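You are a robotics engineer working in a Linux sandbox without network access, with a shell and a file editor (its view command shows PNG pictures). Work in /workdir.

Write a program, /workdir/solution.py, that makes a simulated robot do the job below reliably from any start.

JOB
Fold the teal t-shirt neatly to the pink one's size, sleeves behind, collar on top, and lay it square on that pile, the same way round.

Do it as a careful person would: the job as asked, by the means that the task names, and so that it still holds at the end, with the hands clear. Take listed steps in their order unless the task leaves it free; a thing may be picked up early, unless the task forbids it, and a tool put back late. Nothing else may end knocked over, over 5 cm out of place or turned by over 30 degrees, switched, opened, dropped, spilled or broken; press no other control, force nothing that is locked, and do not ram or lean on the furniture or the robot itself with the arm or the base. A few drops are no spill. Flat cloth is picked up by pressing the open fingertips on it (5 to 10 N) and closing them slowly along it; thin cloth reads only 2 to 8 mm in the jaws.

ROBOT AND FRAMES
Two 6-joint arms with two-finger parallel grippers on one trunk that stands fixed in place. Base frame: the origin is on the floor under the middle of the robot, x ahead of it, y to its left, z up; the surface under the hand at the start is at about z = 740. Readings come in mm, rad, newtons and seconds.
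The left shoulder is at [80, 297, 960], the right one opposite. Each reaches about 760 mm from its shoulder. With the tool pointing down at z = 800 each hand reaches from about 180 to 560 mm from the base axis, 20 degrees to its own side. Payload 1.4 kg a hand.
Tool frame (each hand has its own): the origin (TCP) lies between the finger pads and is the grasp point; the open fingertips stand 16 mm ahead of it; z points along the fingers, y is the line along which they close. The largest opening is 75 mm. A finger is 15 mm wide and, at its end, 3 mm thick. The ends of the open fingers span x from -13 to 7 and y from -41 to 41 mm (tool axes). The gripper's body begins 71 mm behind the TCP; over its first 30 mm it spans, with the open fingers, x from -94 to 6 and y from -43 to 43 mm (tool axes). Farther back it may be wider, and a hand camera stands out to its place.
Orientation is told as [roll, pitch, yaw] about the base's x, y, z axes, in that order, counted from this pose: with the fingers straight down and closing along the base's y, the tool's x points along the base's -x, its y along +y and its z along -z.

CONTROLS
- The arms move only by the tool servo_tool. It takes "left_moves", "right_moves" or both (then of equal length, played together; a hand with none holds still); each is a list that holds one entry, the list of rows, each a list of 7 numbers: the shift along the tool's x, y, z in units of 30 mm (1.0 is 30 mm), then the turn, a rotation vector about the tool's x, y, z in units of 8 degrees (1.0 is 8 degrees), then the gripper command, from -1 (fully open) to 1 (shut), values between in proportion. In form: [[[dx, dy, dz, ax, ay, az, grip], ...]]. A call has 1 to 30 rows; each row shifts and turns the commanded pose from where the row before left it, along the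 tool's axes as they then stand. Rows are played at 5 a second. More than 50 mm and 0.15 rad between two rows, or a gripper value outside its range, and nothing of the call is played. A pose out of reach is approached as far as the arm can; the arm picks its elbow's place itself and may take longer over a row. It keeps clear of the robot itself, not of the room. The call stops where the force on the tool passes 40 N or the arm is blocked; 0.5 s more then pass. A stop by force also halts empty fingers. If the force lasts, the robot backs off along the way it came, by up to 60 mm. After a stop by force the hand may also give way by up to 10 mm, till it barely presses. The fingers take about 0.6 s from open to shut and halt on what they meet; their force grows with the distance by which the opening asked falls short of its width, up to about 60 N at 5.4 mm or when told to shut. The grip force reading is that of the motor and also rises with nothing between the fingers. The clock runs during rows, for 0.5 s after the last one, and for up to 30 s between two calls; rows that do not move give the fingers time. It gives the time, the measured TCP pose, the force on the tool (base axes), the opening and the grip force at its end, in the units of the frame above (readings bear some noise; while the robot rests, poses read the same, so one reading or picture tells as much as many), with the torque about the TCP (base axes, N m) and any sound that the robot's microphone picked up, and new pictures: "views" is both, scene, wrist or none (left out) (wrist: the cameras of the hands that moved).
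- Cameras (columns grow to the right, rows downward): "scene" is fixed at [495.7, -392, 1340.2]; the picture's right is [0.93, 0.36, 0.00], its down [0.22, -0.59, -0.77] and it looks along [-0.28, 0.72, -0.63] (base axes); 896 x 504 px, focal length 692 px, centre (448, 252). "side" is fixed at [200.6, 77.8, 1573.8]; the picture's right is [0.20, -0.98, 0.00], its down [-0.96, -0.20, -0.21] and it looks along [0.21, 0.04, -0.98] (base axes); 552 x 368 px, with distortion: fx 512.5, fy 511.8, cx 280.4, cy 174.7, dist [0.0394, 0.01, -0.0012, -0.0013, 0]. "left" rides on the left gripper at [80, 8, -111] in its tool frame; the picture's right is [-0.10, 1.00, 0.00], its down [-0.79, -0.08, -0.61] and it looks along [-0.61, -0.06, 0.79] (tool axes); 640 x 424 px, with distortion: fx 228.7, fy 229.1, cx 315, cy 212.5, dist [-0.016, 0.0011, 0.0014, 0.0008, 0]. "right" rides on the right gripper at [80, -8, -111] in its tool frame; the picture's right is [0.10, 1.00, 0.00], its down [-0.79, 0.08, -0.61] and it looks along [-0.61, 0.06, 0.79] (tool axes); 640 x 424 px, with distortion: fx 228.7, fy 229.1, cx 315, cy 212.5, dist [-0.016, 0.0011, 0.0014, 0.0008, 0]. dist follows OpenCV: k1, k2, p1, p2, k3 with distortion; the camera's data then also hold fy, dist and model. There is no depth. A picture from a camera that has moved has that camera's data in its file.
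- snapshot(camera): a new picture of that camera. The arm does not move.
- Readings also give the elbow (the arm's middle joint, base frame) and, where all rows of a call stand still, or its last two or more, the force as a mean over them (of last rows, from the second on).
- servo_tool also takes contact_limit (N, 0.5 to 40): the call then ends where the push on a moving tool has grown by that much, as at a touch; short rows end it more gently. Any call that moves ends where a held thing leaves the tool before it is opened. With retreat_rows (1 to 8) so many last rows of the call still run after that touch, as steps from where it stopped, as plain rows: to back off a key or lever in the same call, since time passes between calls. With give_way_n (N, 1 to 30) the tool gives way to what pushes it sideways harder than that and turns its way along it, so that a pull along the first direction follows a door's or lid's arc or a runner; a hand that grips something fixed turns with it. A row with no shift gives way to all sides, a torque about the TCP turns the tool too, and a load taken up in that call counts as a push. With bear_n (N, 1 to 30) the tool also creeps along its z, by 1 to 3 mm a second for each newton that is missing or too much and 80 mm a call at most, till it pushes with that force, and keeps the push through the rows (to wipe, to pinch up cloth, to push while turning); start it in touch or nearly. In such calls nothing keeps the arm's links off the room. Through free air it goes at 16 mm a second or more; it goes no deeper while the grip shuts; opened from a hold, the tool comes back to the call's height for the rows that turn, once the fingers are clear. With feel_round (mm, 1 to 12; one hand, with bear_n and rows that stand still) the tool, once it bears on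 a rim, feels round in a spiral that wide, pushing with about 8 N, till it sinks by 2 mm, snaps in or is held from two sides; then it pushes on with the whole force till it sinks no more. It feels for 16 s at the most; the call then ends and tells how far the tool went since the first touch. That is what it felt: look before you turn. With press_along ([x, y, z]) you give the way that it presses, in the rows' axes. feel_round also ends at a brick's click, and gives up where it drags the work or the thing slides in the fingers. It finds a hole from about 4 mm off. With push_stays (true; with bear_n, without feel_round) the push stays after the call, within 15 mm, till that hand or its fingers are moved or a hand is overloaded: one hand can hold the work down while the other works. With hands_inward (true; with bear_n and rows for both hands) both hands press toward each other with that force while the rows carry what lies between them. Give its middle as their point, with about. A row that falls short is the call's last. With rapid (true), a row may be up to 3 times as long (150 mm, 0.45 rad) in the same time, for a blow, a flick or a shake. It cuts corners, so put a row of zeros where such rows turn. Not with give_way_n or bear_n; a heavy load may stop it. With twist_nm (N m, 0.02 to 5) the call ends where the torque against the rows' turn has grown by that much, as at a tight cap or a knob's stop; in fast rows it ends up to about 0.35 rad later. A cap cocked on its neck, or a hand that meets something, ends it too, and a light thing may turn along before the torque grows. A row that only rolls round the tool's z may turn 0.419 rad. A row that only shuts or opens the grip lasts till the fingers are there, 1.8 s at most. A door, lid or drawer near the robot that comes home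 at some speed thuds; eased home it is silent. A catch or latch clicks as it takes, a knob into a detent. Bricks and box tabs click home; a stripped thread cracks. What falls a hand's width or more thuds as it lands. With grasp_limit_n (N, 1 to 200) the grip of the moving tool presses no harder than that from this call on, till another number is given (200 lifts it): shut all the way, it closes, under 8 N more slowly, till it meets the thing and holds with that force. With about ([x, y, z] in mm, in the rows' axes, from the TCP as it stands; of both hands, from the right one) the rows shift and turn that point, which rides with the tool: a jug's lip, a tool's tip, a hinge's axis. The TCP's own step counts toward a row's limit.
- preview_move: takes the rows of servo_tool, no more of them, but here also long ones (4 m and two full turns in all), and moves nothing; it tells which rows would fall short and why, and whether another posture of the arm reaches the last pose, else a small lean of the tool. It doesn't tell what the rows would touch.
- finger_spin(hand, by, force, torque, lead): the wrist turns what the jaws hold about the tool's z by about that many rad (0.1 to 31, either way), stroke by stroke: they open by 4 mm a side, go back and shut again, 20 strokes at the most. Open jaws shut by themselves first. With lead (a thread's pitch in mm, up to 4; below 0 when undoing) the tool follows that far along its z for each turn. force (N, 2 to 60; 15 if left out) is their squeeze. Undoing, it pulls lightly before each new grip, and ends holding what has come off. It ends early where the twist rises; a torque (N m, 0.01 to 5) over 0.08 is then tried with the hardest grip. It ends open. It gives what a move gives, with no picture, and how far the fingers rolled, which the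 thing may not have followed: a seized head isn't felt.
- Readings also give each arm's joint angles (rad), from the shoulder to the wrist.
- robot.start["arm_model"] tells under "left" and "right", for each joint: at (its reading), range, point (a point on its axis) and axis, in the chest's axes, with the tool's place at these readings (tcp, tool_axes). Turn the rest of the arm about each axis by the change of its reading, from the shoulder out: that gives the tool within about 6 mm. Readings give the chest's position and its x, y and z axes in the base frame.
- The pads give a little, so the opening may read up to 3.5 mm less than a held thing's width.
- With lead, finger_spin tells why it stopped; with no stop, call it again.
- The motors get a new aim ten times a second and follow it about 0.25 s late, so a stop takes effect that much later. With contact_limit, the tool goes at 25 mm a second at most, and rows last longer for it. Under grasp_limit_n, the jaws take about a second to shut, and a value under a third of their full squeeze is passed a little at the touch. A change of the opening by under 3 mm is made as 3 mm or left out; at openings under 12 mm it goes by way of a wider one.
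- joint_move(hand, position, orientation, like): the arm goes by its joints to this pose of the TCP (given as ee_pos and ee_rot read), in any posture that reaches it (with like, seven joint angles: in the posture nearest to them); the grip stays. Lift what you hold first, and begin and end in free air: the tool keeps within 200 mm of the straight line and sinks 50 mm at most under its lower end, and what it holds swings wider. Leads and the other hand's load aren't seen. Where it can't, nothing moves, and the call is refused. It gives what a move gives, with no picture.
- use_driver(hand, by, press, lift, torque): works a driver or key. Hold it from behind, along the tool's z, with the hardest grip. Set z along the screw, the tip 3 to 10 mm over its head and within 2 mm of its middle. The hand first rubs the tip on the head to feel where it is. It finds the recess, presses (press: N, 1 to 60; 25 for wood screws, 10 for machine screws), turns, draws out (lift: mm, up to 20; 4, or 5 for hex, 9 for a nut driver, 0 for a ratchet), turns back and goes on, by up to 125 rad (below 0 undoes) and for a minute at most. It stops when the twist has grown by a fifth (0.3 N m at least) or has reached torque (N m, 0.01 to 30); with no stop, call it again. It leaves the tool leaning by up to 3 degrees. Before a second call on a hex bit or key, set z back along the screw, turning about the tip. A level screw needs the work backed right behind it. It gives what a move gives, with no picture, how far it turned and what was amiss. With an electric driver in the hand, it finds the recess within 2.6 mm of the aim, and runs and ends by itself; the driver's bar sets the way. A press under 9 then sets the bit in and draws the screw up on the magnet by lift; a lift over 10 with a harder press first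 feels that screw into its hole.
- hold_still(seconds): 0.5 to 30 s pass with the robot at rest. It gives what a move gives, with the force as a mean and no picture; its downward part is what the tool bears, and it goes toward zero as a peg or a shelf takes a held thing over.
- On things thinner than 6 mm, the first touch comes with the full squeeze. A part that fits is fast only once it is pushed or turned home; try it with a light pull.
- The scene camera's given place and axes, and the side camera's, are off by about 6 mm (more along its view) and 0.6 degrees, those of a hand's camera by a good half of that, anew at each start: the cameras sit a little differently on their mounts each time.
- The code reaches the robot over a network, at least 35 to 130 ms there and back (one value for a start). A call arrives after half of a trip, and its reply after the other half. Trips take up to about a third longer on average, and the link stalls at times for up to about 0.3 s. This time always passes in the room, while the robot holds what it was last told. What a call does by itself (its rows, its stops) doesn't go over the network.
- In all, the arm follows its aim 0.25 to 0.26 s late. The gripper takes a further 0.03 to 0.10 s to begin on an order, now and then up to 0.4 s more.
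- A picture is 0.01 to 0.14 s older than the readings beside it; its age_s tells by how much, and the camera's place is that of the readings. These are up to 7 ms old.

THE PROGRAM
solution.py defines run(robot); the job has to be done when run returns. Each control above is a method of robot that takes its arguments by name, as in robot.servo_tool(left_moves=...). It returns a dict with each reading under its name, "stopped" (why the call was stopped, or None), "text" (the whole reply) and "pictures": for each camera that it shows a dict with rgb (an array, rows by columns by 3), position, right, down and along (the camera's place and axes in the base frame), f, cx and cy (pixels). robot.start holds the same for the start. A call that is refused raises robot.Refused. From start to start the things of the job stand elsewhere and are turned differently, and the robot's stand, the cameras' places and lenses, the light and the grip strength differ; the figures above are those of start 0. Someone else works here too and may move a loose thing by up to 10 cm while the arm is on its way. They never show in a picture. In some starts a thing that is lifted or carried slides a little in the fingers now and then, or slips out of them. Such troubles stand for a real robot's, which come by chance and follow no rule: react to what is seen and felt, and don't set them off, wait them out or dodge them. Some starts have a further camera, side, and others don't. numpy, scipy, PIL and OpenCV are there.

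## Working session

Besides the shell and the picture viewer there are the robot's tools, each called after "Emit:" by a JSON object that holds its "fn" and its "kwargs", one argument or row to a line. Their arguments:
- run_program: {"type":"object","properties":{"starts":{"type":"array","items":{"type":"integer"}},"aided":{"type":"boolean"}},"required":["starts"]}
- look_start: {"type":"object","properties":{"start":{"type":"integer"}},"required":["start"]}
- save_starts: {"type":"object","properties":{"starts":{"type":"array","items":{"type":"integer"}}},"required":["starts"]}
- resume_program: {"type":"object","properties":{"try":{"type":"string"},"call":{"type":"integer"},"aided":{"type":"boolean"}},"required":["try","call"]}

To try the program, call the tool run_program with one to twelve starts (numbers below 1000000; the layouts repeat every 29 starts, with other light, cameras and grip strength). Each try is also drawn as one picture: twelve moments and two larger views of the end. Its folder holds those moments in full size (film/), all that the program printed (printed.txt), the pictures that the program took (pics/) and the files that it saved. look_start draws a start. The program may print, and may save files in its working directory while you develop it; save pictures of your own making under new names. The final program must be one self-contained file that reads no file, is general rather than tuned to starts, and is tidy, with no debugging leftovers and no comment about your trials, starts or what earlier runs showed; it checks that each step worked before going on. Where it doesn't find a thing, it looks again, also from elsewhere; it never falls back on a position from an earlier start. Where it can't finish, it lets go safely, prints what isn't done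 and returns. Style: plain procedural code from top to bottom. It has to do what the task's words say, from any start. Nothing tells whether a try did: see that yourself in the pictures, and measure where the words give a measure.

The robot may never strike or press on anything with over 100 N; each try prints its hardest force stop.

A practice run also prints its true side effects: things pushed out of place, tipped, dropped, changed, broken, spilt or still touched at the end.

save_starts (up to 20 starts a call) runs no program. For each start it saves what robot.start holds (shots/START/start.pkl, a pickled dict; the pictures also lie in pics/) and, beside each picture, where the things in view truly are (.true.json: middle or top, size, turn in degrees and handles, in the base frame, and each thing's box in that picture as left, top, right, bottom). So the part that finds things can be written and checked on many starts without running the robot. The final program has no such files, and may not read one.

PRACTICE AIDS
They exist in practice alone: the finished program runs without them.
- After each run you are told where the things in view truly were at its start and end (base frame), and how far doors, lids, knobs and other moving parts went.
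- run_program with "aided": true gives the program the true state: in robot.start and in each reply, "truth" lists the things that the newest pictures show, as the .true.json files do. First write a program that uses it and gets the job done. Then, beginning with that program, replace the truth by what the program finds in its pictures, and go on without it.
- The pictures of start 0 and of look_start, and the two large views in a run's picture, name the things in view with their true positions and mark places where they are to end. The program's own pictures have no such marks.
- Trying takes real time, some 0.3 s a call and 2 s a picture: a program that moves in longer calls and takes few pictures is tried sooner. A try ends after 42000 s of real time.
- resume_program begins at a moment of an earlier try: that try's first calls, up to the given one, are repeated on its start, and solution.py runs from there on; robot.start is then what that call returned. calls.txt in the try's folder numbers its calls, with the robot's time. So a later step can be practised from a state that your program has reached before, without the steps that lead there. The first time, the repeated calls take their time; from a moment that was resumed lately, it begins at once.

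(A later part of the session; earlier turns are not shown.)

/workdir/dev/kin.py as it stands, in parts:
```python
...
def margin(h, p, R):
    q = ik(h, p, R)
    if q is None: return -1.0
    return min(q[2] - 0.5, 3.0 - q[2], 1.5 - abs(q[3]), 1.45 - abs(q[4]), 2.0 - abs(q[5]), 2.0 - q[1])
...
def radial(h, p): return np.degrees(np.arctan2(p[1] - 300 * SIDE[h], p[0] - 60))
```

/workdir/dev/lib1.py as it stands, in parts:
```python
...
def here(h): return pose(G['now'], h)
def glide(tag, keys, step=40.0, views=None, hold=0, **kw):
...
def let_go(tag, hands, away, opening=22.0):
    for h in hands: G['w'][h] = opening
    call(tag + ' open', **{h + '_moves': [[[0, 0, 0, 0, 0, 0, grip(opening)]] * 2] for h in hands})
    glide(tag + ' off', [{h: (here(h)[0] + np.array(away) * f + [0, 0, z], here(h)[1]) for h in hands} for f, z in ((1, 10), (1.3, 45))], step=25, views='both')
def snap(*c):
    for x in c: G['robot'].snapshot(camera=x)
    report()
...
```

```bash
cd /workdir; cat dev/e3.py; cat dev/dry.py; cat dev/vis.py
```

```text
L, Rr = 'left', 'right'
def park():
    glide('park', [{L: at(L, (300, 300, 950), 0), Rr: at(Rr, (250, -330, 950), 0)}], step=48, views='both'); snap('side')
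def carry(grasp, turn, pile, pyaw, drop=245):
    """grasp: hand -> (x, y, yaw, tilt); turn: the turn that brings the fold edge along y"""
    pinch('C', grasp)
    a0, b0 = np.array(grasp[L][:2]), np.array(grasp[Rr][:2]); c = (a0 + b0) / 2; half = (a0 - b0) / 2 * 1.02
    def key(c, z, a=0):
        v = Rot.from_euler('z', a, degrees=True).as_matrix()[:2, :2] @ half
        return {L: at(L, (*(c + v), z), a + grasp[L][2], grasp[L][3]), Rr: at(Rr, (*(c - v), z), a + grasp[Rr][2], grasp[Rr][3])}
    d = np.array([np.cos(np.radians(pyaw)), np.sin(np.radians(pyaw))]); H = 781 + drop + 20
    glide('C lift', [key(c, TABLE + 60), key(c, TABLE + 180), key(c, H + 10)], step=25, views='both'); snap('side')
    f = pile + d * 118; a = turn + pyaw; m = np.array([400., -120])
    glide('C over', [key((c + m) / 2, H, a * 0.4), key(m, H, a * 0.8), key((m + f) / 2, H, a), key(f, H, a)], step=25, views='both', hold=2); snap('side')
    glide('C lay', [key(f - d * 4, H - 35, a), key(f - d * 80, H - 105, a), key(f - d * 150, 880, a)], step=25, views='both')
    glide('C lay', [key(f - d * 210, 822, a), key(f - d * 228, 798, a)], step=20, views='both'); report()
    let_go('C', HANDS, (*(-d * 18), 0)); report()
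    glide('end', [{L: at(L, (300, 100, 950), 0), Rr: at(Rr, (pile[0] - 20, pile[1], 930), 0)}], step=48, views='both'); snap('side')
    glide('end', [{Rr: at(Rr, (220, -480, 980), 0)}], step=48, views='both'); snap('side')
def under_nf(tag, far, near, xs, y, sgn, yend):
    sf = SIDE[far]; G_ = {far: (xs[1], y, -sf * 15, max(5, least_tilt(far, (xs[1], y, TABLE), -sf * 15))), near: (xs[0], y, sf * 15, 25)}
    pinch(tag, G_)
    key = lambda y, z: {far: at(far, (xs[1] + 2, y, TABLE + z), *G_[far][2:]), near: at(near, (xs[0] - 2, y, TABLE + z), *G_[near][2:])}
    top = yend - sgn * 180
    glide(tag + ' lift', [key(y + (top - y) * 0.1, 55), key(y + (top - y) * 0.5, 140), key(top, 192)], step=25, views='both', hold=1); snap('side')
    glide(tag + ' lay', [key(top + sgn * 8, 160), key(yend - sgn * 80, 88), key(yend - sgn * 15, 28), key(yend, 14)], step=22, views='both'); report()
    let_go(tag, HANDS, (0, sgn * 20, 0)); snap('side')
def half_first(o, pile, pyaw):
    x = o[0] + 248
    pinch('H', {L: (x, o[1] + 160, -90, 10), Rr: (x, o[1] - 160, 90, 10)})
    key = lambda x, z: {L: at(L, (x, o[1] + 162, TABLE + z), -90, 10), Rr: at(Rr, (x, o[1] - 162, TABLE + z), 90, 10)}
    glide('H lift', [key(x + 10, 70), key(x + 70, 200), key(545, 278)], step=25, views='both', hold=2); snap('side')
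    glide('H lay', [key(540, 238), key(410, 120), key(305, 27), key(285, 12)], step=25, views='both'); report()
    let_go('H', HANDS, (-20, 0, 0)); park()
    oc, neck = teal(); xs = (neck[0] - 205, neck[0] - 35); yc = (oc[0, 1] + oc[1, 1]) / 2
    glide('pre', [{L: at(L, (280, 150, 880), -15, 20), Rr: at(Rr, (500, -150, 880), 15)}], step=48)
    under_nf('A', Rr, L, xs, yc - 107, -1, -110)
    glide('swap', [{L: at(L, (300, 250, 880), 0), Rr: at(Rr, (400, -250, 880), 0)}], step=48, views='both'); snap('side')
    glide('swap', [{L: at(L, (500, 200, 860), -15, 5), Rr: at(Rr, (280, -100, 860), 15, 20)}], step=48)
    oc, neck = teal(); xs = (neck[0] - 205, neck[0] - 35)
    under_nf('B', L, Rr, xs, oc[0, 1] - 75, 1, 130)
    park(); oc, neck = teal()
    carry({L: (neck[0] - 208, neck[1] + 72, -90, 32), Rr: (neck[0] - 208, neck[1] - 72, 78, 32)}, 0, pile, pyaw, 235)
def sideways(o, pile, pyaw, zlay):
    n0 = np.array([o[0] + 35, o[1] - 107])
    glide('pre', [{L: at(L, (400, 280, 950), 0), Rr: at(Rr, (260, -30, 900), 10)}], step=48)
    pinch('A1', {Rr: (*n0, 10, 0)})
    glide('A1 pull', [{Rr: at(Rr, (n0[0], n0[1] - 15, TABLE + 70), 10)}, {Rr: at(Rr, (n0[0] + 10, -110, TABLE + 170), 30)}], step=25, views='both'); snap('side')
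    oc, neck = teal(); f0, a = carried([(387, -274), (484, 0)], [oc[2], neck], (442, -107)); print('shoulder', f0, a)
    yf = a - 10; tf = least_tilt(L, (*f0, TABLE), yf)
    pinch('A2', {L: (*f0, yf, tf)})
    yc = 85; span = 205
    def key(x, z, a=90, y=yc):
        d = span * np.array([np.cos(np.radians(a)), np.sin(np.radians(a))]); c = np.array([x, y])
        return {L: at(L, (*(c + d), TABLE + z), a - 10, 0), Rr: at(Rr, (*(c - d), TABLE + z), a, 0)}
    n1 = here(Rr)[0][:2]; c = (n1 + f0) / 2; a0 = np.degrees(np.arctan2(*(f0 - n1)[::-1]))
    glide('A lift', [{L: at(L, (*f0, TABLE + 60), yf, tf), Rr: here(Rr)}, key(c[0] + 10, 190, a0 + 5, c[1] + 15), key(400, 300, (a0 + 90) / 2, 50), key(400, 395)], step=25, views='both')
    if zlay:
        glide('A top', [key(455, 392)], step=20, views='both', hold=3); snap('side')
        glide('A lay1', [key(450, 365), key(370, 290), key(285, 207)], step=22, views='both'); snap('side')
        glide('A lay2', [key(305, 187), key(420, 90), key(485, 27), key(500, 13)], step=22, views='both'); report()
        let_go('A', HANDS, (20, 0, 0)); park()
    else:
        glide('A top', [key(210, 392)], step=20, views='both', hold=3); snap('side')
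        glide('A lay1', [key(215, 365), key(390, 195)], step=25, views='both'); snap('side')
        glide('A lay2', [key(505, 88), key(570, 27), key(585, 13)], step=22, views='both'); report()
        let_go('A', HANDS, (20, 0, 0)); park()
        oc, neck = teal()
        f0, a = carried([(387, 274), (484, 0)], [oc[3], neck], (442, 107)); n0 = oc[0] + [75, 35]
        pinch('B', {L: (*f0, 80, 0), Rr: (*n0, 90, 0)})
        k2 = lambda dx, z: {L: at(L, (f0[0] + dx, f0[1] + 2, TABLE + z), 80), Rr: at(Rr, (f0[0] + dx, n0[1] - 2, TABLE + z), 90)}
        top = 465 - f0[0]; end = 285 - f0[0]
        glide('B lift', [k2(top * 0.1, 55), k2(top * 0.5, 140), k2(top, 190)], step=25, views='both', hold=1); snap('side')
        glide('B lay', [k2(top - 8, 160), k2(end + 80, 86), k2(end + 15, 27), k2(end, 13)], step=22, views='both'); report()
        let_go('B', HANDS, (-20, 0, 0)); park()
    oc, neck = teal(); y = neck[1] - 236; x = neck[0]
    glide('pre', [{L: at(L, (300, 200, 900), 0, 25), Rr: at(Rr, (430, -130, 900), 130)}], step=48)
    carry({L: (x - 82, y, -5, 30), Rr: (x + 82, y, 160, 0)}, -90, pile, pyaw)
def run(robot):
    o, u, pile, pyaw = begin(robot); print(os.getcwd(), os.listdir('.'))
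    k = int(round(pile[0]))
    if k in (396, 310): half_first(o, pile, pyaw)
    else: sideways(o, pile, pyaw, k == 339)
"""Kinematic dry run of solution.py: checks row limits and reach only."""
import sys, pickle, json, numpy as np
from scipy.spatial.transform import Rotation as Rot
ns={}; exec(open('/workdir/solution.py').read(), ns)
class Fake:
    Refused=RuntimeError
    def __init__(s,n):
        s.start=pickle.load(open(f'/workdir/shots/{n}/start.pkl','rb')); s.start['truth']=json.load(open(f'/workdir/shots/{n}/pics/000_right.true.json'))['things']; s.r=dict(s.start); s.r['text']=''
    def snapshot(s,camera): return s.r
    def servo_tool(s,**k):
        r=dict(s.r)
        for h in('left','right'):
            if h+'_moves' not in k: continue
            rows=np.array(k[h+'_moves'][0]); assert len(rows)<=30
            p,R=ns['pose'](r,h)
            for row in rows:
                assert np.linalg.norm(row[:3])*30<=50 and np.linalg.norm(row[3:6])*np.radians(8)<=0.15, row
                p=p+R@row[:3]*30; R=R@Rot.from_rotvec(row[3:6]*np.radians(8)).as_matrix()
            if 'bear_n' in k: p[2]=740-16*R[2,2]
            r[h+'_ee_pos']=p.tolist(); r[h+'_ee_rot']=Rot.from_matrix(R@ns['R0']).as_euler('xyz').tolist()
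        r['clock']+=len(rows)*0.2+0.6; s.r=r; return r
ns['run'](Fake(int(sys.argv[1])))
import numpy as np, cv2, json, pickle
from scipy.spatial.transform import Rotation as Rot
def cam_axes(c): return np.array([c['right'], c['down'], c['along']], float)
def project(c, P):
    q = (np.asarray(P, float) - c['position']) @ cam_axes(c).T
    z = np.maximum(q[..., 2], 1e-3); x, y = q[..., 0] / z, q[..., 1] / z
    k1, k2, p1, p2, k3 = c.get('dist', np.zeros(5))
    r2 = np.minimum(x * x + y * y, 6); g = 1 + r2 * (k1 + r2 * (k2 + r2 * k3))
    u = x * g + 2 * p1 * x * y + p2 * (r2 + 2 * x * x); v = y * g + p1 * (r2 + 2 * y * y) + 2 * p2 * x * y
    return np.stack([c['cx'] + c['f'] * u, c['cy'] + c.get('fy', c['f']) * v], -1)
def rays(c, uv):
    K = np.array([[c['f'], 0, c['cx']], [0, c.get('fy', c['f']), c['cy']], [0, 0, 1.]])
    n = cv2.undistortPoints(np.asarray(uv, np.float64).reshape(-1, 1, 2), K, np.array(c.get('dist', np.zeros(5)), float)).reshape(-1, 2)
    return np.c_[n, np.ones(len(n))]
def to_plane(c, uv, z):
    d = rays(c, uv) @ cam_axes(c); p = np.array(c['position'])
    return p + d * ((z - p[2]) / d[:, 2:3])
def top(c, z=742, x=(100, 850), y=(-550, 600), s=2.0):
    X, Y = np.meshgrid(np.arange(x[1], x[0], -s), np.arange(y[1], y[0], -s), indexing='ij')
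    uv = project(c, np.stack([X, Y, np.full_like(X, z)], -1)).astype(np.float32)
    return cv2.remap(c['rgb'], uv[..., 0], uv[..., 1], cv2.INTER_LINEAR)
def load(path):
    c = json.load(open(path[:-4] + '.json')); c = {k: (np.array(v) if isinstance(v, list) else v) for k, v in c.items()}
    c['rgb'] = cv2.imread(path)[:, :, ::-1].copy(); return c
def start(s): return pickle.load(open(f'/workdir/shots/{s}/start.pkl', 'rb'))
def truth(s): return {t['name']: t for t in json.load(open(f'/workdir/shots/{s}/pics/000_right.true.json'))['things']}
HALF=[(0,0),(0,182),(296,182),(282,214),(383,279),(456,166),(484,80),(500,59),(489,40),(484,0)]
OUT=np.array(HALF+[(u,-v) for u,v in HALF[-2:0:-1]],float)
def tealness(rgb):
    f=rgb.astype(np.float32); r,g,b=f[...,0],f[...,1],f[...,2]
    return ((g+b)/2-r)/(f.sum(-1)/3+10)
def densify(P,step=3):
    out=[]
    for a,b in zip(P,np.roll(P,-1,0)):
        n=max(1,int(np.linalg.norm(b-a)/step)); out+= [a+(b-a)*k/n for k in range(n)]
    return np.array(out)
def true_outline(t):
    oc=np.array(t['own_corners']); o=(oc[0]+oc[1])/2; u=np.array(t['neck'])-o; u[2]=0; u/=np.linalg.norm(u); v=np.array([-u[1],u[0],0])
    D=densify(OUT,1); return o+D[:,:1]*u+D[:,1:]*v
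def wood_edge(rgb):
    T=tealness(cv2.GaussianBlur(rgb,(0,0),0.8)); m=(T>0.1).astype(np.uint8)
    core=cv2.dilate((T>0.25).astype(np.uint8),np.ones((5,5))); m&=core
    wood=cv2.dilate((T<-0.22).astype(np.uint8),np.ones((9,9)))
    pts=np.vstack([c[:,0] for c in cv2.findContours(m,cv2.RETR_EXTERNAL,cv2.CHAIN_APPROX_NONE)[0] if cv2.contourArea(c)>100])
    h,w=m.shape; ok=(wood[pts[:,1],pts[:,0]]>0)&(pts[:,0]>2)&(pts[:,1]>2)&(pts[:,0]<w-3)&(pts[:,1]<h-3)
    return pts[ok].astype(float)
```

View /workdir/start0/pics/000_scene.png

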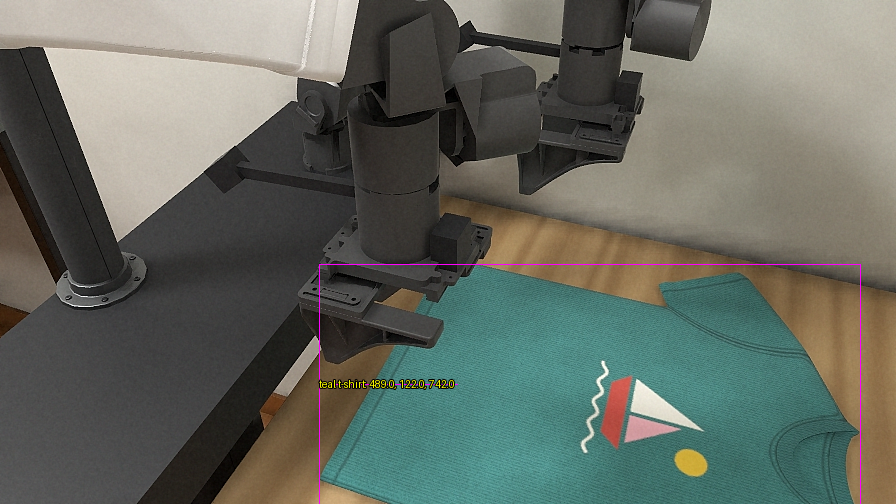

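View /workdir/start0/pics/000_right.png

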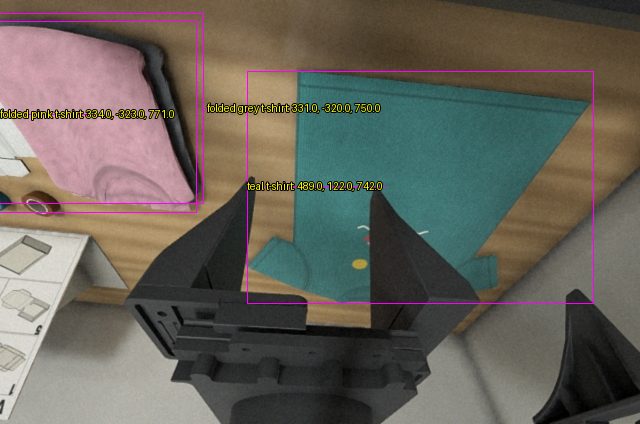

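View /workdir/start0/pics/000_side.png

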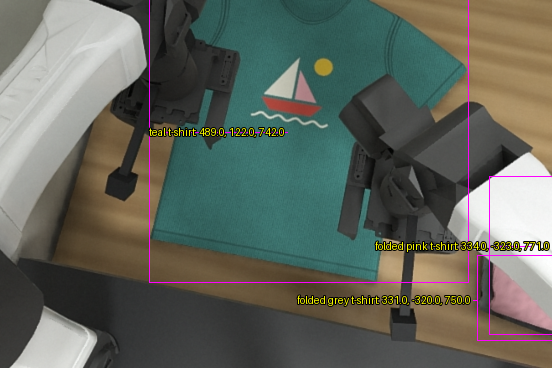

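```bash
cd /workdir; python3 - <<'E'
s=open('dev/lib1.py').read()
old=s[s.index("    glide(tag + ' off'"):s.index("def snap(")]
new='''    def reach(h, p, R):
        t = np.radians(radial(h, p)); ax = np.array([np.sin(t), -np.cos(t), 0])
        for a in range(0, 40, 2):
            Q = Rot.from_rotvec(np.radians(a) * ax).as_matrix() @ R
            if margin(h, p, Q) > 0.02: return p, Q
        return p, R
    glide(tag + ' off', [{h: reach(h, here(h)[0] + np.array(away) * f + [0, 0, z], here(h)[1]) for h in hands} for f, z in ((1, 10), (1.3, 45))], step=25, views='both')
'''
s=s.replace(old,new); open('dev/lib1.py','w').write(s)
E
cat dev/base.py dev/kin.py dev/lib1.py dev/e3.py > solution.py; cd /tmp; for s in 21 12 26 19 5; do python3 /workdir/dev/dry.py $s; grep -c margin log.txt; tail -1 log.txt; done
```

```text
3
   TRUE [[187.0, 277.0, 742.0], [187.0, -87.0, 743.0], [574.0, -180.0, 743.0], [574.0, 369.0, 743.0]] [671.0, 95.0, 742.0] 747.0 1.0 wall 0
3
   TRUE [[187.0, 277.0, 742.0], [187.0, -87.0, 743.0], [574.0, -179.0, 743.0], [574.0, 369.0, 743.0]] [671.0, 95.0, 742.0] 747.0 1.0 wall 0
10
   TRUE [[187.0, 277.0, 742.0], [187.0, -87.0, 743.0], [574.0, -180.0, 743.0], [574.0, 369.0, 743.0]] [671.0, 95.0, 742.0] 747.0 1.0 wall 0
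10
   TRUE [[187.0, 277.0, 742.0], [187.0, -87.0, 743.0], [574.0, -180.0, 743.0], [574.0, 369.0, 743.0]] [671.0, 95.0, 742.0] 747.0 1.0 wall 0
4
   TRUE [[187.0, 277.0, 742.0], [187.0, -87.0, 743.0], [574.0, -180.0, 743.0], [574.0, 369.0, 743.0]] [671.0, 95.0, 742.0] 747.0 1.0 wall 0
```

Emit:
{"fn": "run_program", "kwargs": {
  "starts": [21,12,26,19,5],
  "aided": true
}}

```text
start 21: the program ran to its end; ended at 100 s after 53 calls; force stops 0; side effects: none; picture: runs/006_start21/film.png
truly, at the start (base frame, mm): teal t-shirt middle [447.0, 95.0, 742.0], its own corners (two of the hem, then the upper outer ends) [[187.0, 277.0, 742.0], [187.0, -87.0, 743.0], [574.0, -180.0, 743.0], [574.0, 369.0, 743.0]], the middle of its top edge [671.0, 95.0, 742.0], 100% lying open; folded pink t-shirt middle [396.0, -340.0, 771.0], turned -78.0 degrees; folded grey t-shirt middle [396.0, -330.0, 750.0], turned -80.0 degrees
truly, at the end (base frame, mm): teal t-shirt middle [429.0, -204.0, 780.0], its own corners (two of the hem, then the upper outer ends) [[416.0, -214.0, 746.0], [379.0, -233.0, 742.0], [541.0, -43.0, 744.0], [404.0, -207.0, 802.0]], the middle of its top edge [469.0, -165.0, 776.0], 26% lying open; white card box right front ear middle [212.0, -532.0, 741.0], turned to 0.0 degrees (shut 90.0, open 0.0); white card box inner wall middle [313.0, -488.0, 741.0], turned to 0.0 degrees (shut 90.0, open 0.0); white card box wall top middle [313.0, -510.0, 741.0], turned to 0.0 degrees (shut 90.0, open 0.0); white card box front wall middle [313.0, -533.0, 741.0], turned to -0.0 degrees (shut 90.0, open 0.0); white card box right side middle [212.0, -623.0, 741.0], turned to 0.0 degrees (shut 90.0, open 0.0); white card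 box middle [313.0, -623.0, 741.0], turned 180.0 degrees; folded pink t-shirt middle [396.0, -340.0, 771.0], turned -78.0 degrees; white card box left front ear middle [413.0, -532.0, 741.0], turned to 0.0 degrees (shut 90.0, open 0.0); folded grey t-shirt middle [396.0, -330.0, 750.0], turned -80.0 degrees; white card box right back ear middle [212.0, -713.0, 741.0], turned to 0.0 degrees (shut 90.0, open 0.0); white card box left side middle [413.0, -623.0, 741.0], turned to 0.0 degrees (shut 90.0, open 0.0); brown heat tape middle [483.0, -520.0, 748.0], turned -90.0 degrees; white card box back wall middle [313.0, -714.0, 741.0], turned to -0.0 degrees (shut 90.0, open 0.0); blue tin middle [483.0, -610.0, 748.0], turned -90.0 degrees; white card box left back ear middle [413.0, -713.0, 741.0], turned to 0.0 degrees (shut 90.0, open 0.0)
truly, parts that move: white card box inner wall turns from 90 (shut) to 0 (open) degrees: 0 at the start, 0 to 0 on the way, 0 at the end; white card box wall top turns from 90 (shut) to 0 (open) degrees: 0 at the start, 0 to 0 on the way, 0 at the end; white card box right front ear turns from 90 (shut) to 0 (open) degrees: 0 at the start, 0 to 0 on the way, 0 at the end; white card box front wall turns from 90 (shut) to 0 (open) degrees: -0 at the start, -0 to -0 on the way, -0 at the end; white card box left front ear turns from 90 (shut) to 0 (open) degrees: 0 at the start, 0 to 0 on the way, 0 at the end; white card box right side turns from 90 (shut) to 0 (open) degrees: 0 at the start, 0 to 0 on the way, 0 at the end; white card box left side turns from 90 (shut) to 0 (open) degrees: 0 at the start, 0 to 0 on the way, 0 at the end; white card box right back ear turns from 90 (shut) to 0 (open) degrees: 0 at the start, 0 to 0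 on the way, 0 at the end

start 12: the program ran to its end; ended at 109 s after 51 calls; force stops 0; side effects: none; picture: runs/006_start12/film.png
truly, at the start (base frame, mm): teal t-shirt middle [447.0, 95.0, 742.0], its own corners (two of the hem, then the upper outer ends) [[187.0, 277.0, 742.0], [187.0, -87.0, 743.0], [574.0, -179.0, 743.0], [574.0, 369.0, 743.0]], the middle of its top edge [671.0, 95.0, 742.0], 100% lying open; folded pink t-shirt middle [310.0, -289.0, 771.0], turned -90.0 degrees; folded grey t-shirt middle [308.0, -287.0, 750.0], turned -93.0 degrees
truly, at the end (base frame, mm): teal t-shirt middle [359.0, -303.0, 789.0], its own corners (two of the hem, then the upper outer ends) [[298.0, -175.0, 744.0], [351.0, -436.0, 750.0], [293.0, -411.0, 793.0], [534.0, -142.0, 741.0]], the middle of its top edge [444.0, -345.0, 801.0], 36% lying open; white card box right front ear middle [213.0, -532.0, 741.0], turned to 0.0 degrees (shut 90.0, open 0.0); white card box inner wall middle [313.0, -488.0, 741.0], turned to 0.0 degrees (shut 90.0, open 0.0); white card box wall top middle [313.0, -510.0, 741.0], turned to 0.0 degrees (shut 90.0, open 0.0); white card box front wall middle [313.0, -533.0, 741.0], turned to -0.0 degrees (shut 90.0, open 0.0); white card box right side middle [212.0, -623.0, 741.0], turned to 0.0 degrees (shut 90.0, open 0.0); white card box middle [313.0, -623.0, 741.0], turned -180.0 degrees; folded pink t-shirt middle [318.0, -305.0, 771.0], turned -105.0 degrees; white card box left front ear middle [413.0, -532.0, 741.0], turned to 0.0 degrees (shut 90.0, open 0.0); folded grey t-shirt middle [308.0, -287.0, 750.0], turned -93.0 degrees; white card box right back ear middle [213.0, -713.0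, 741.0], turned to 0.0 degrees (shut 90.0, open 0.0); white card box left side middle [414.0, -623.0, 741.0], turned to 0.0 degrees (shut 90.0, open 0.0); white card box back wall middle [313.0, -714.0, 741.0], turned to -0.0 degrees (shut 90.0, open 0.0); brown heat tape middle [483.0, -520.0, 748.0], turned -90.0 degrees; blue tin middle [483.0, -610.0, 748.0], turned -90.0 degrees; white card box left back ear middle [413.0, -713.0, 741.0], turned to 0.0 degrees (shut 90.0, open 0.0)
truly, parts that move: white card box inner wall turns from 90 (shut) to 0 (open) degrees: 0 at the start, 0 to 0 on the way, 0 at the end; white card box wall top turns from 90 (shut) to 0 (open) degrees: 0 at the start, 0 to 0 on the way, 0 at the end; white card box right front ear turns from 90 (shut) to 0 (open) degrees: 0 at the start, 0 to 0 on the way, 0 at the end; white card box front wall turns from 90 (shut) to 0 (open) degrees: -0 at the start, -0 to -0 on the way, -0 at the end; white card box left front ear turns from 90 (shut) to 0 (open) degrees: 0 at the start, 0 to 0 on the way, 0 at the end; white card box right side turns from 90 (shut) to 0 (open) degrees: 0 at the start, 0 to 0 on the way, 0 at the end; white card box left side turns from 90 (shut) to 0 (open) degrees: 0 at the start, 0 to 0 on the way, 0 at the end; white card box right back ear turns from 90 (shut) to 0 (open) degrees: 0 at the start, 0 to 0 on the way, 0 at the end

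start 26: the program ran to its end; ended at 105 s after 47 calls; force stops 0; side effects: none; picture: runs/006_start26/film.png
truly, at the start (base frame, mm): teal t-shirt middle [447.0, 95.0, 742.0], its own corners (two of the hem, then the upper outer ends) [[187.0, 277.0, 742.0], [187.0, -87.0, 743.0], [574.0, -180.0, 743.0], [574.0, 369.0, 743.0]], the middle of its top edge [671.0, 95.0, 742.0], 100% lying open; folded pink t-shirt middle [360.0, -336.0, 771.0], turned -76.0 degrees; folded grey t-shirt middle [359.0, -327.0, 750.0], turned -79.0 degrees
truly, at the end (base frame, mm): teal t-shirt middle [389.0, 120.0, 746.0], its own corners (two of the hem, then the upper outer ends) [[324.0, -132.0, 742.0], [482.0, -135.0, 742.0], [426.0, 195.0, 741.0], [410.0, 244.0, 741.0]], the middle of its top edge [385.0, 341.0, 742.0], 63% lying open; white card box right front ear middle [212.0, -532.0, 741.0], turned to 0.0 degrees (shut 90.0, open 0.0); white card box inner wall middle [313.0, -488.0, 741.0], turned to 0.0 degrees (shut 90.0, open 0.0); white card box wall top middle [313.0, -510.0, 741.0], turned to 0.0 degrees (shut 90.0, open 0.0); white card box front wall middle [313.0, -533.0, 741.0], turned to -0.0 degrees (shut 90.0, open 0.0); white card box right side middle [212.0, -623.0, 741.0], turned to 0.0 degrees (shut 90.0, open 0.0); folded pink t-shirt middle [360.0, -336.0, 771.0], turned -76.0 degrees; white card box middle [313.0, -623.0, 741.0], turned 180.0 degrees; folded grey t-shirt middle [359.0, -327.0, 750.0], turned -79.0 degrees; white card box left front ear middle [413.0, -532.0, 741.0], turned to 0.0 degrees (shut 90.0, open 0.0); white card box right back ear middle [212.0, -713.0, 741.0], turned to 0.0 degrees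 (shut 90.0, open 0.0); white card box left side middle [413.0, -623.0, 741.0], turned to 0.0 degrees (shut 90.0, open 0.0); white card box back wall middle [313.0, -714.0, 741.0], turned to -0.0 degrees (shut 90.0, open 0.0); brown heat tape middle [483.0, -520.0, 748.0], turned -90.0 degrees; blue tin middle [483.0, -610.0, 748.0], turned -90.0 degrees; white card box left back ear middle [413.0, -713.0, 741.0], turned to 0.0 degrees (shut 90.0, open 0.0)
truly, parts that move: white card box inner wall turns from 90 (shut) to 0 (open) degrees: 0 at the start, 0 to 0 on the way, 0 at the end; white card box wall top turns from 90 (shut) to 0 (open) degrees: 0 at the start, 0 to 0 on the way, 0 at the end; white card box left front ear turns from 90 (shut) to 0 (open) degrees: 0 at the start, 0 to 0 on the way, 0 at the end; white card box right front ear turns from 90 (shut) to 0 (open) degrees: 0 at the start, 0 to 0 on the way, 0 at the end; white card box front wall turns from 90 (shut) to 0 (open) degrees: -0 at the start, -0 to -0 on the way, -0 at the end; white card box right side turns from 90 (shut) to 0 (open) degrees: 0 at the start, 0 to 0 on the way, 0 at the end; white card box left side turns from 90 (shut) to 0 (open) degrees: 0 at the start, 0 to 0 on the way, 0 at the end; white card box right back ear turns from 90 (shut) to 0 (open) degrees: 0 at the start, 0 to 0 on the way, 0 at the end

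start 19: the program ran to its end; ended at 104 s after 47 calls; force stops 0; side effects: none; picture: runs/006_start19/film.png
truly, at the start (base frame, mm): teal t-shirt middle [447.0, 95.0, 742.0], its own corners (two of the hem, then the upper outer ends) [[187.0, 277.0, 742.0], [187.0, -87.0, 743.0], [574.0, -180.0, 743.0], [574.0, 369.0, 743.0]], the middle of its top edge [671.0, 95.0, 742.0], 100% lying open; folded pink t-shirt middle [335.0, -276.0, 771.0], turned -100.0 degrees; folded grey t-shirt middle [333.0, -279.0, 750.0], turned -102.0 degrees
truly, at the end (base frame, mm): teal t-shirt middle [392.0, 129.0, 745.0], its own corners (two of the hem, then the upper outer ends) [[336.0, -126.0, 742.0], [513.0, -123.0, 742.0], [402.0, 217.0, 741.0], [417.0, 259.0, 741.0]], the middle of its top edge [380.0, 350.0, 742.0], 64% lying open; white card box right front ear middle [212.0, -532.0, 741.0], turned to 0.0 degrees (shut 90.0, open 0.0); white card box inner wall middle [313.0, -488.0, 741.0], turned to 0.0 degrees (shut 90.0, open 0.0); white card box wall top middle [313.0, -510.0, 741.0], turned to 0.0 degrees (shut 90.0, open 0.0); white card box front wall middle [313.0, -533.0, 741.0], turned to -0.0 degrees (shut 90.0, open 0.0); white card box right side middle [212.0, -623.0, 741.0], turned to 0.0 degrees (shut 90.0, open 0.0); white card box middle [313.0, -623.0, 741.0], turned 180.0 degrees; folded pink t-shirt middle [335.0, -276.0, 771.0], turned -100.0 degrees; white card box left front ear middle [413.0, -532.0, 741.0], turned to 0.0 degrees (shut 90.0, open 0.0); folded grey t-shirt middle [333.0, -279.0, 750.0], turned -102.0 degrees; white card box right back ear middle [212.0, -713.0, 741.0], turned to 0.0 degrees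 (shut 90.0, open 0.0); white card box left side middle [413.0, -623.0, 741.0], turned to 0.0 degrees (shut 90.0, open 0.0); white card box back wall middle [313.0, -714.0, 741.0], turned to -0.0 degrees (shut 90.0, open 0.0); brown heat tape middle [483.0, -520.0, 748.0], turned -90.0 degrees; blue tin middle [483.0, -610.0, 748.0], turned -90.0 degrees; white card box left back ear middle [413.0, -713.0, 741.0], turned to 0.0 degrees (shut 90.0, open 0.0)
truly, parts that move: white card box inner wall turns from 90 (shut) to 0 (open) degrees: 0 at the start, 0 to 0 on the way, 0 at the end; white card box wall top turns from 90 (shut) to 0 (open) degrees: 0 at the start, 0 to 0 on the way, 0 at the end; white card box right front ear turns from 90 (shut) to 0 (open) degrees: 0 at the start, 0 to 0 on the way, 0 at the end; white card box front wall turns from 90 (shut) to 0 (open) degrees: -0 at the start, -0 to -0 on the way, -0 at the end; white card box left front ear turns from 90 (shut) to 0 (open) degrees: 0 at the start, 0 to 0 on the way, 0 at the end; white card box right side turns from 90 (shut) to 0 (open) degrees: 0 at the start, 0 to 0 on the way, 0 at the end; white card box left side turns from 90 (shut) to 0 (open) degrees: 0 at the start, 0 to 0 on the way, 0 at the end; white card box right back ear turns from 90 (shut) to 0 (open) degrees: 0 at the start, 0 to 0 on the way, 0 at the end

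start 5: the program ran to its end; ended at 89 s after 37 calls; force stops 0; side effects: none; picture: runs/006_start5/film.png
truly, at the start (base frame, mm): teal t-shirt middle [447.0, 95.0, 742.0], its own corners (two of the hem, then the upper outer ends) [[187.0, 277.0, 742.0], [187.0, -87.0, 743.0], [574.0, -180.0, 743.0], [574.0, 369.0, 743.0]], the middle of its top edge [671.0, 95.0, 742.0], 100% lying open; folded pink t-shirt middle [339.0, -323.0, 771.0], turned -100.0 degrees; folded grey t-shirt middle [337.0, -326.0, 750.0], turned -103.0 degrees
truly, at the end (base frame, mm): teal t-shirt middle [396.0, -198.0, 780.0], its own corners (two of the hem, then the upper outer ends) [[441.0, -119.0, 745.0], [416.0, -179.0, 741.0], [426.0, -160.0, 764.0], [424.0, -197.0, 768.0]], the middle of its top edge [486.0, -123.0, 742.0], 21% lying open; white card box right front ear middle [212.0, -532.0, 741.0], turned to 0.0 degrees (shut 90.0, open 0.0); white card box inner wall middle [313.0, -488.0, 741.0], turned to 0.0 degrees (shut 90.0, open 0.0); white card box wall top middle [313.0, -510.0, 741.0], turned to 0.0 degrees (shut 90.0, open 0.0); white card box front wall middle [313.0, -533.0, 741.0], turned to -0.0 degrees (shut 90.0, open 0.0); white card box right side middle [212.0, -623.0, 741.0], turned to 0.0 degrees (shut 90.0, open 0.0); folded pink t-shirt middle [339.0, -323.0, 771.0], turned -100.0 degrees; white card box middle [313.0, -623.0, 741.0], turned 180.0 degrees; folded grey t-shirt middle [337.0, -326.0, 750.0], turned -103.0 degrees; white card box left front ear middle [413.0, -532.0, 741.0], turned to 0.0 degrees (shut 90.0, open 0.0); white card box right back ear middle [212.0, -713.0, 741.0], turned to 0.0 degrees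 (shut 90.0, open 0.0); white card box left side middle [413.0, -623.0, 741.0], turned to 0.0 degrees (shut 90.0, open 0.0); white card box back wall middle [313.0, -714.0, 741.0], turned to -0.0 degrees (shut 90.0, open 0.0); brown heat tape middle [483.0, -520.0, 748.0], turned -90.0 degrees; blue tin middle [483.0, -610.0, 748.0], turned -90.0 degrees; white card box left back ear middle [413.0, -713.0, 741.0], turned to 0.0 degrees (shut 90.0, open 0.0)
truly, parts that move: white card box inner wall turns from 90 (shut) to 0 (open) degrees: 0 at the start, 0 to 0 on the way, 0 at the end; white card box wall top turns from 90 (shut) to 0 (open) degrees: 0 at the start, 0 to 0 on the way, 0 at the end; white card box right front ear turns from 90 (shut) to 0 (open) degrees: 0 at the start, 0 to 0 on the way, 0 at the end; white card box front wall turns from 90 (shut) to 0 (open) degrees: -0 at the start, -0 to -0 on the way, -0 at the end; white card box left front ear turns from 90 (shut) to 0 (open) degrees: 0 at the start, 0 to 0 on the way, 0 at the end; white card box right side turns from 90 (shut) to 0 (open) degrees: 0 at the start, 0 to 0 on the way, 0 at the end; white card box left side turns from 90 (shut) to 0 (open) degrees: 0 at the start, 0 to 0 on the way, 0 at the end; white card box right back ear turns from 90 (shut) to 0 (open) degrees: 0 at the start, 0 to 0 on the way, 0 at the end
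```

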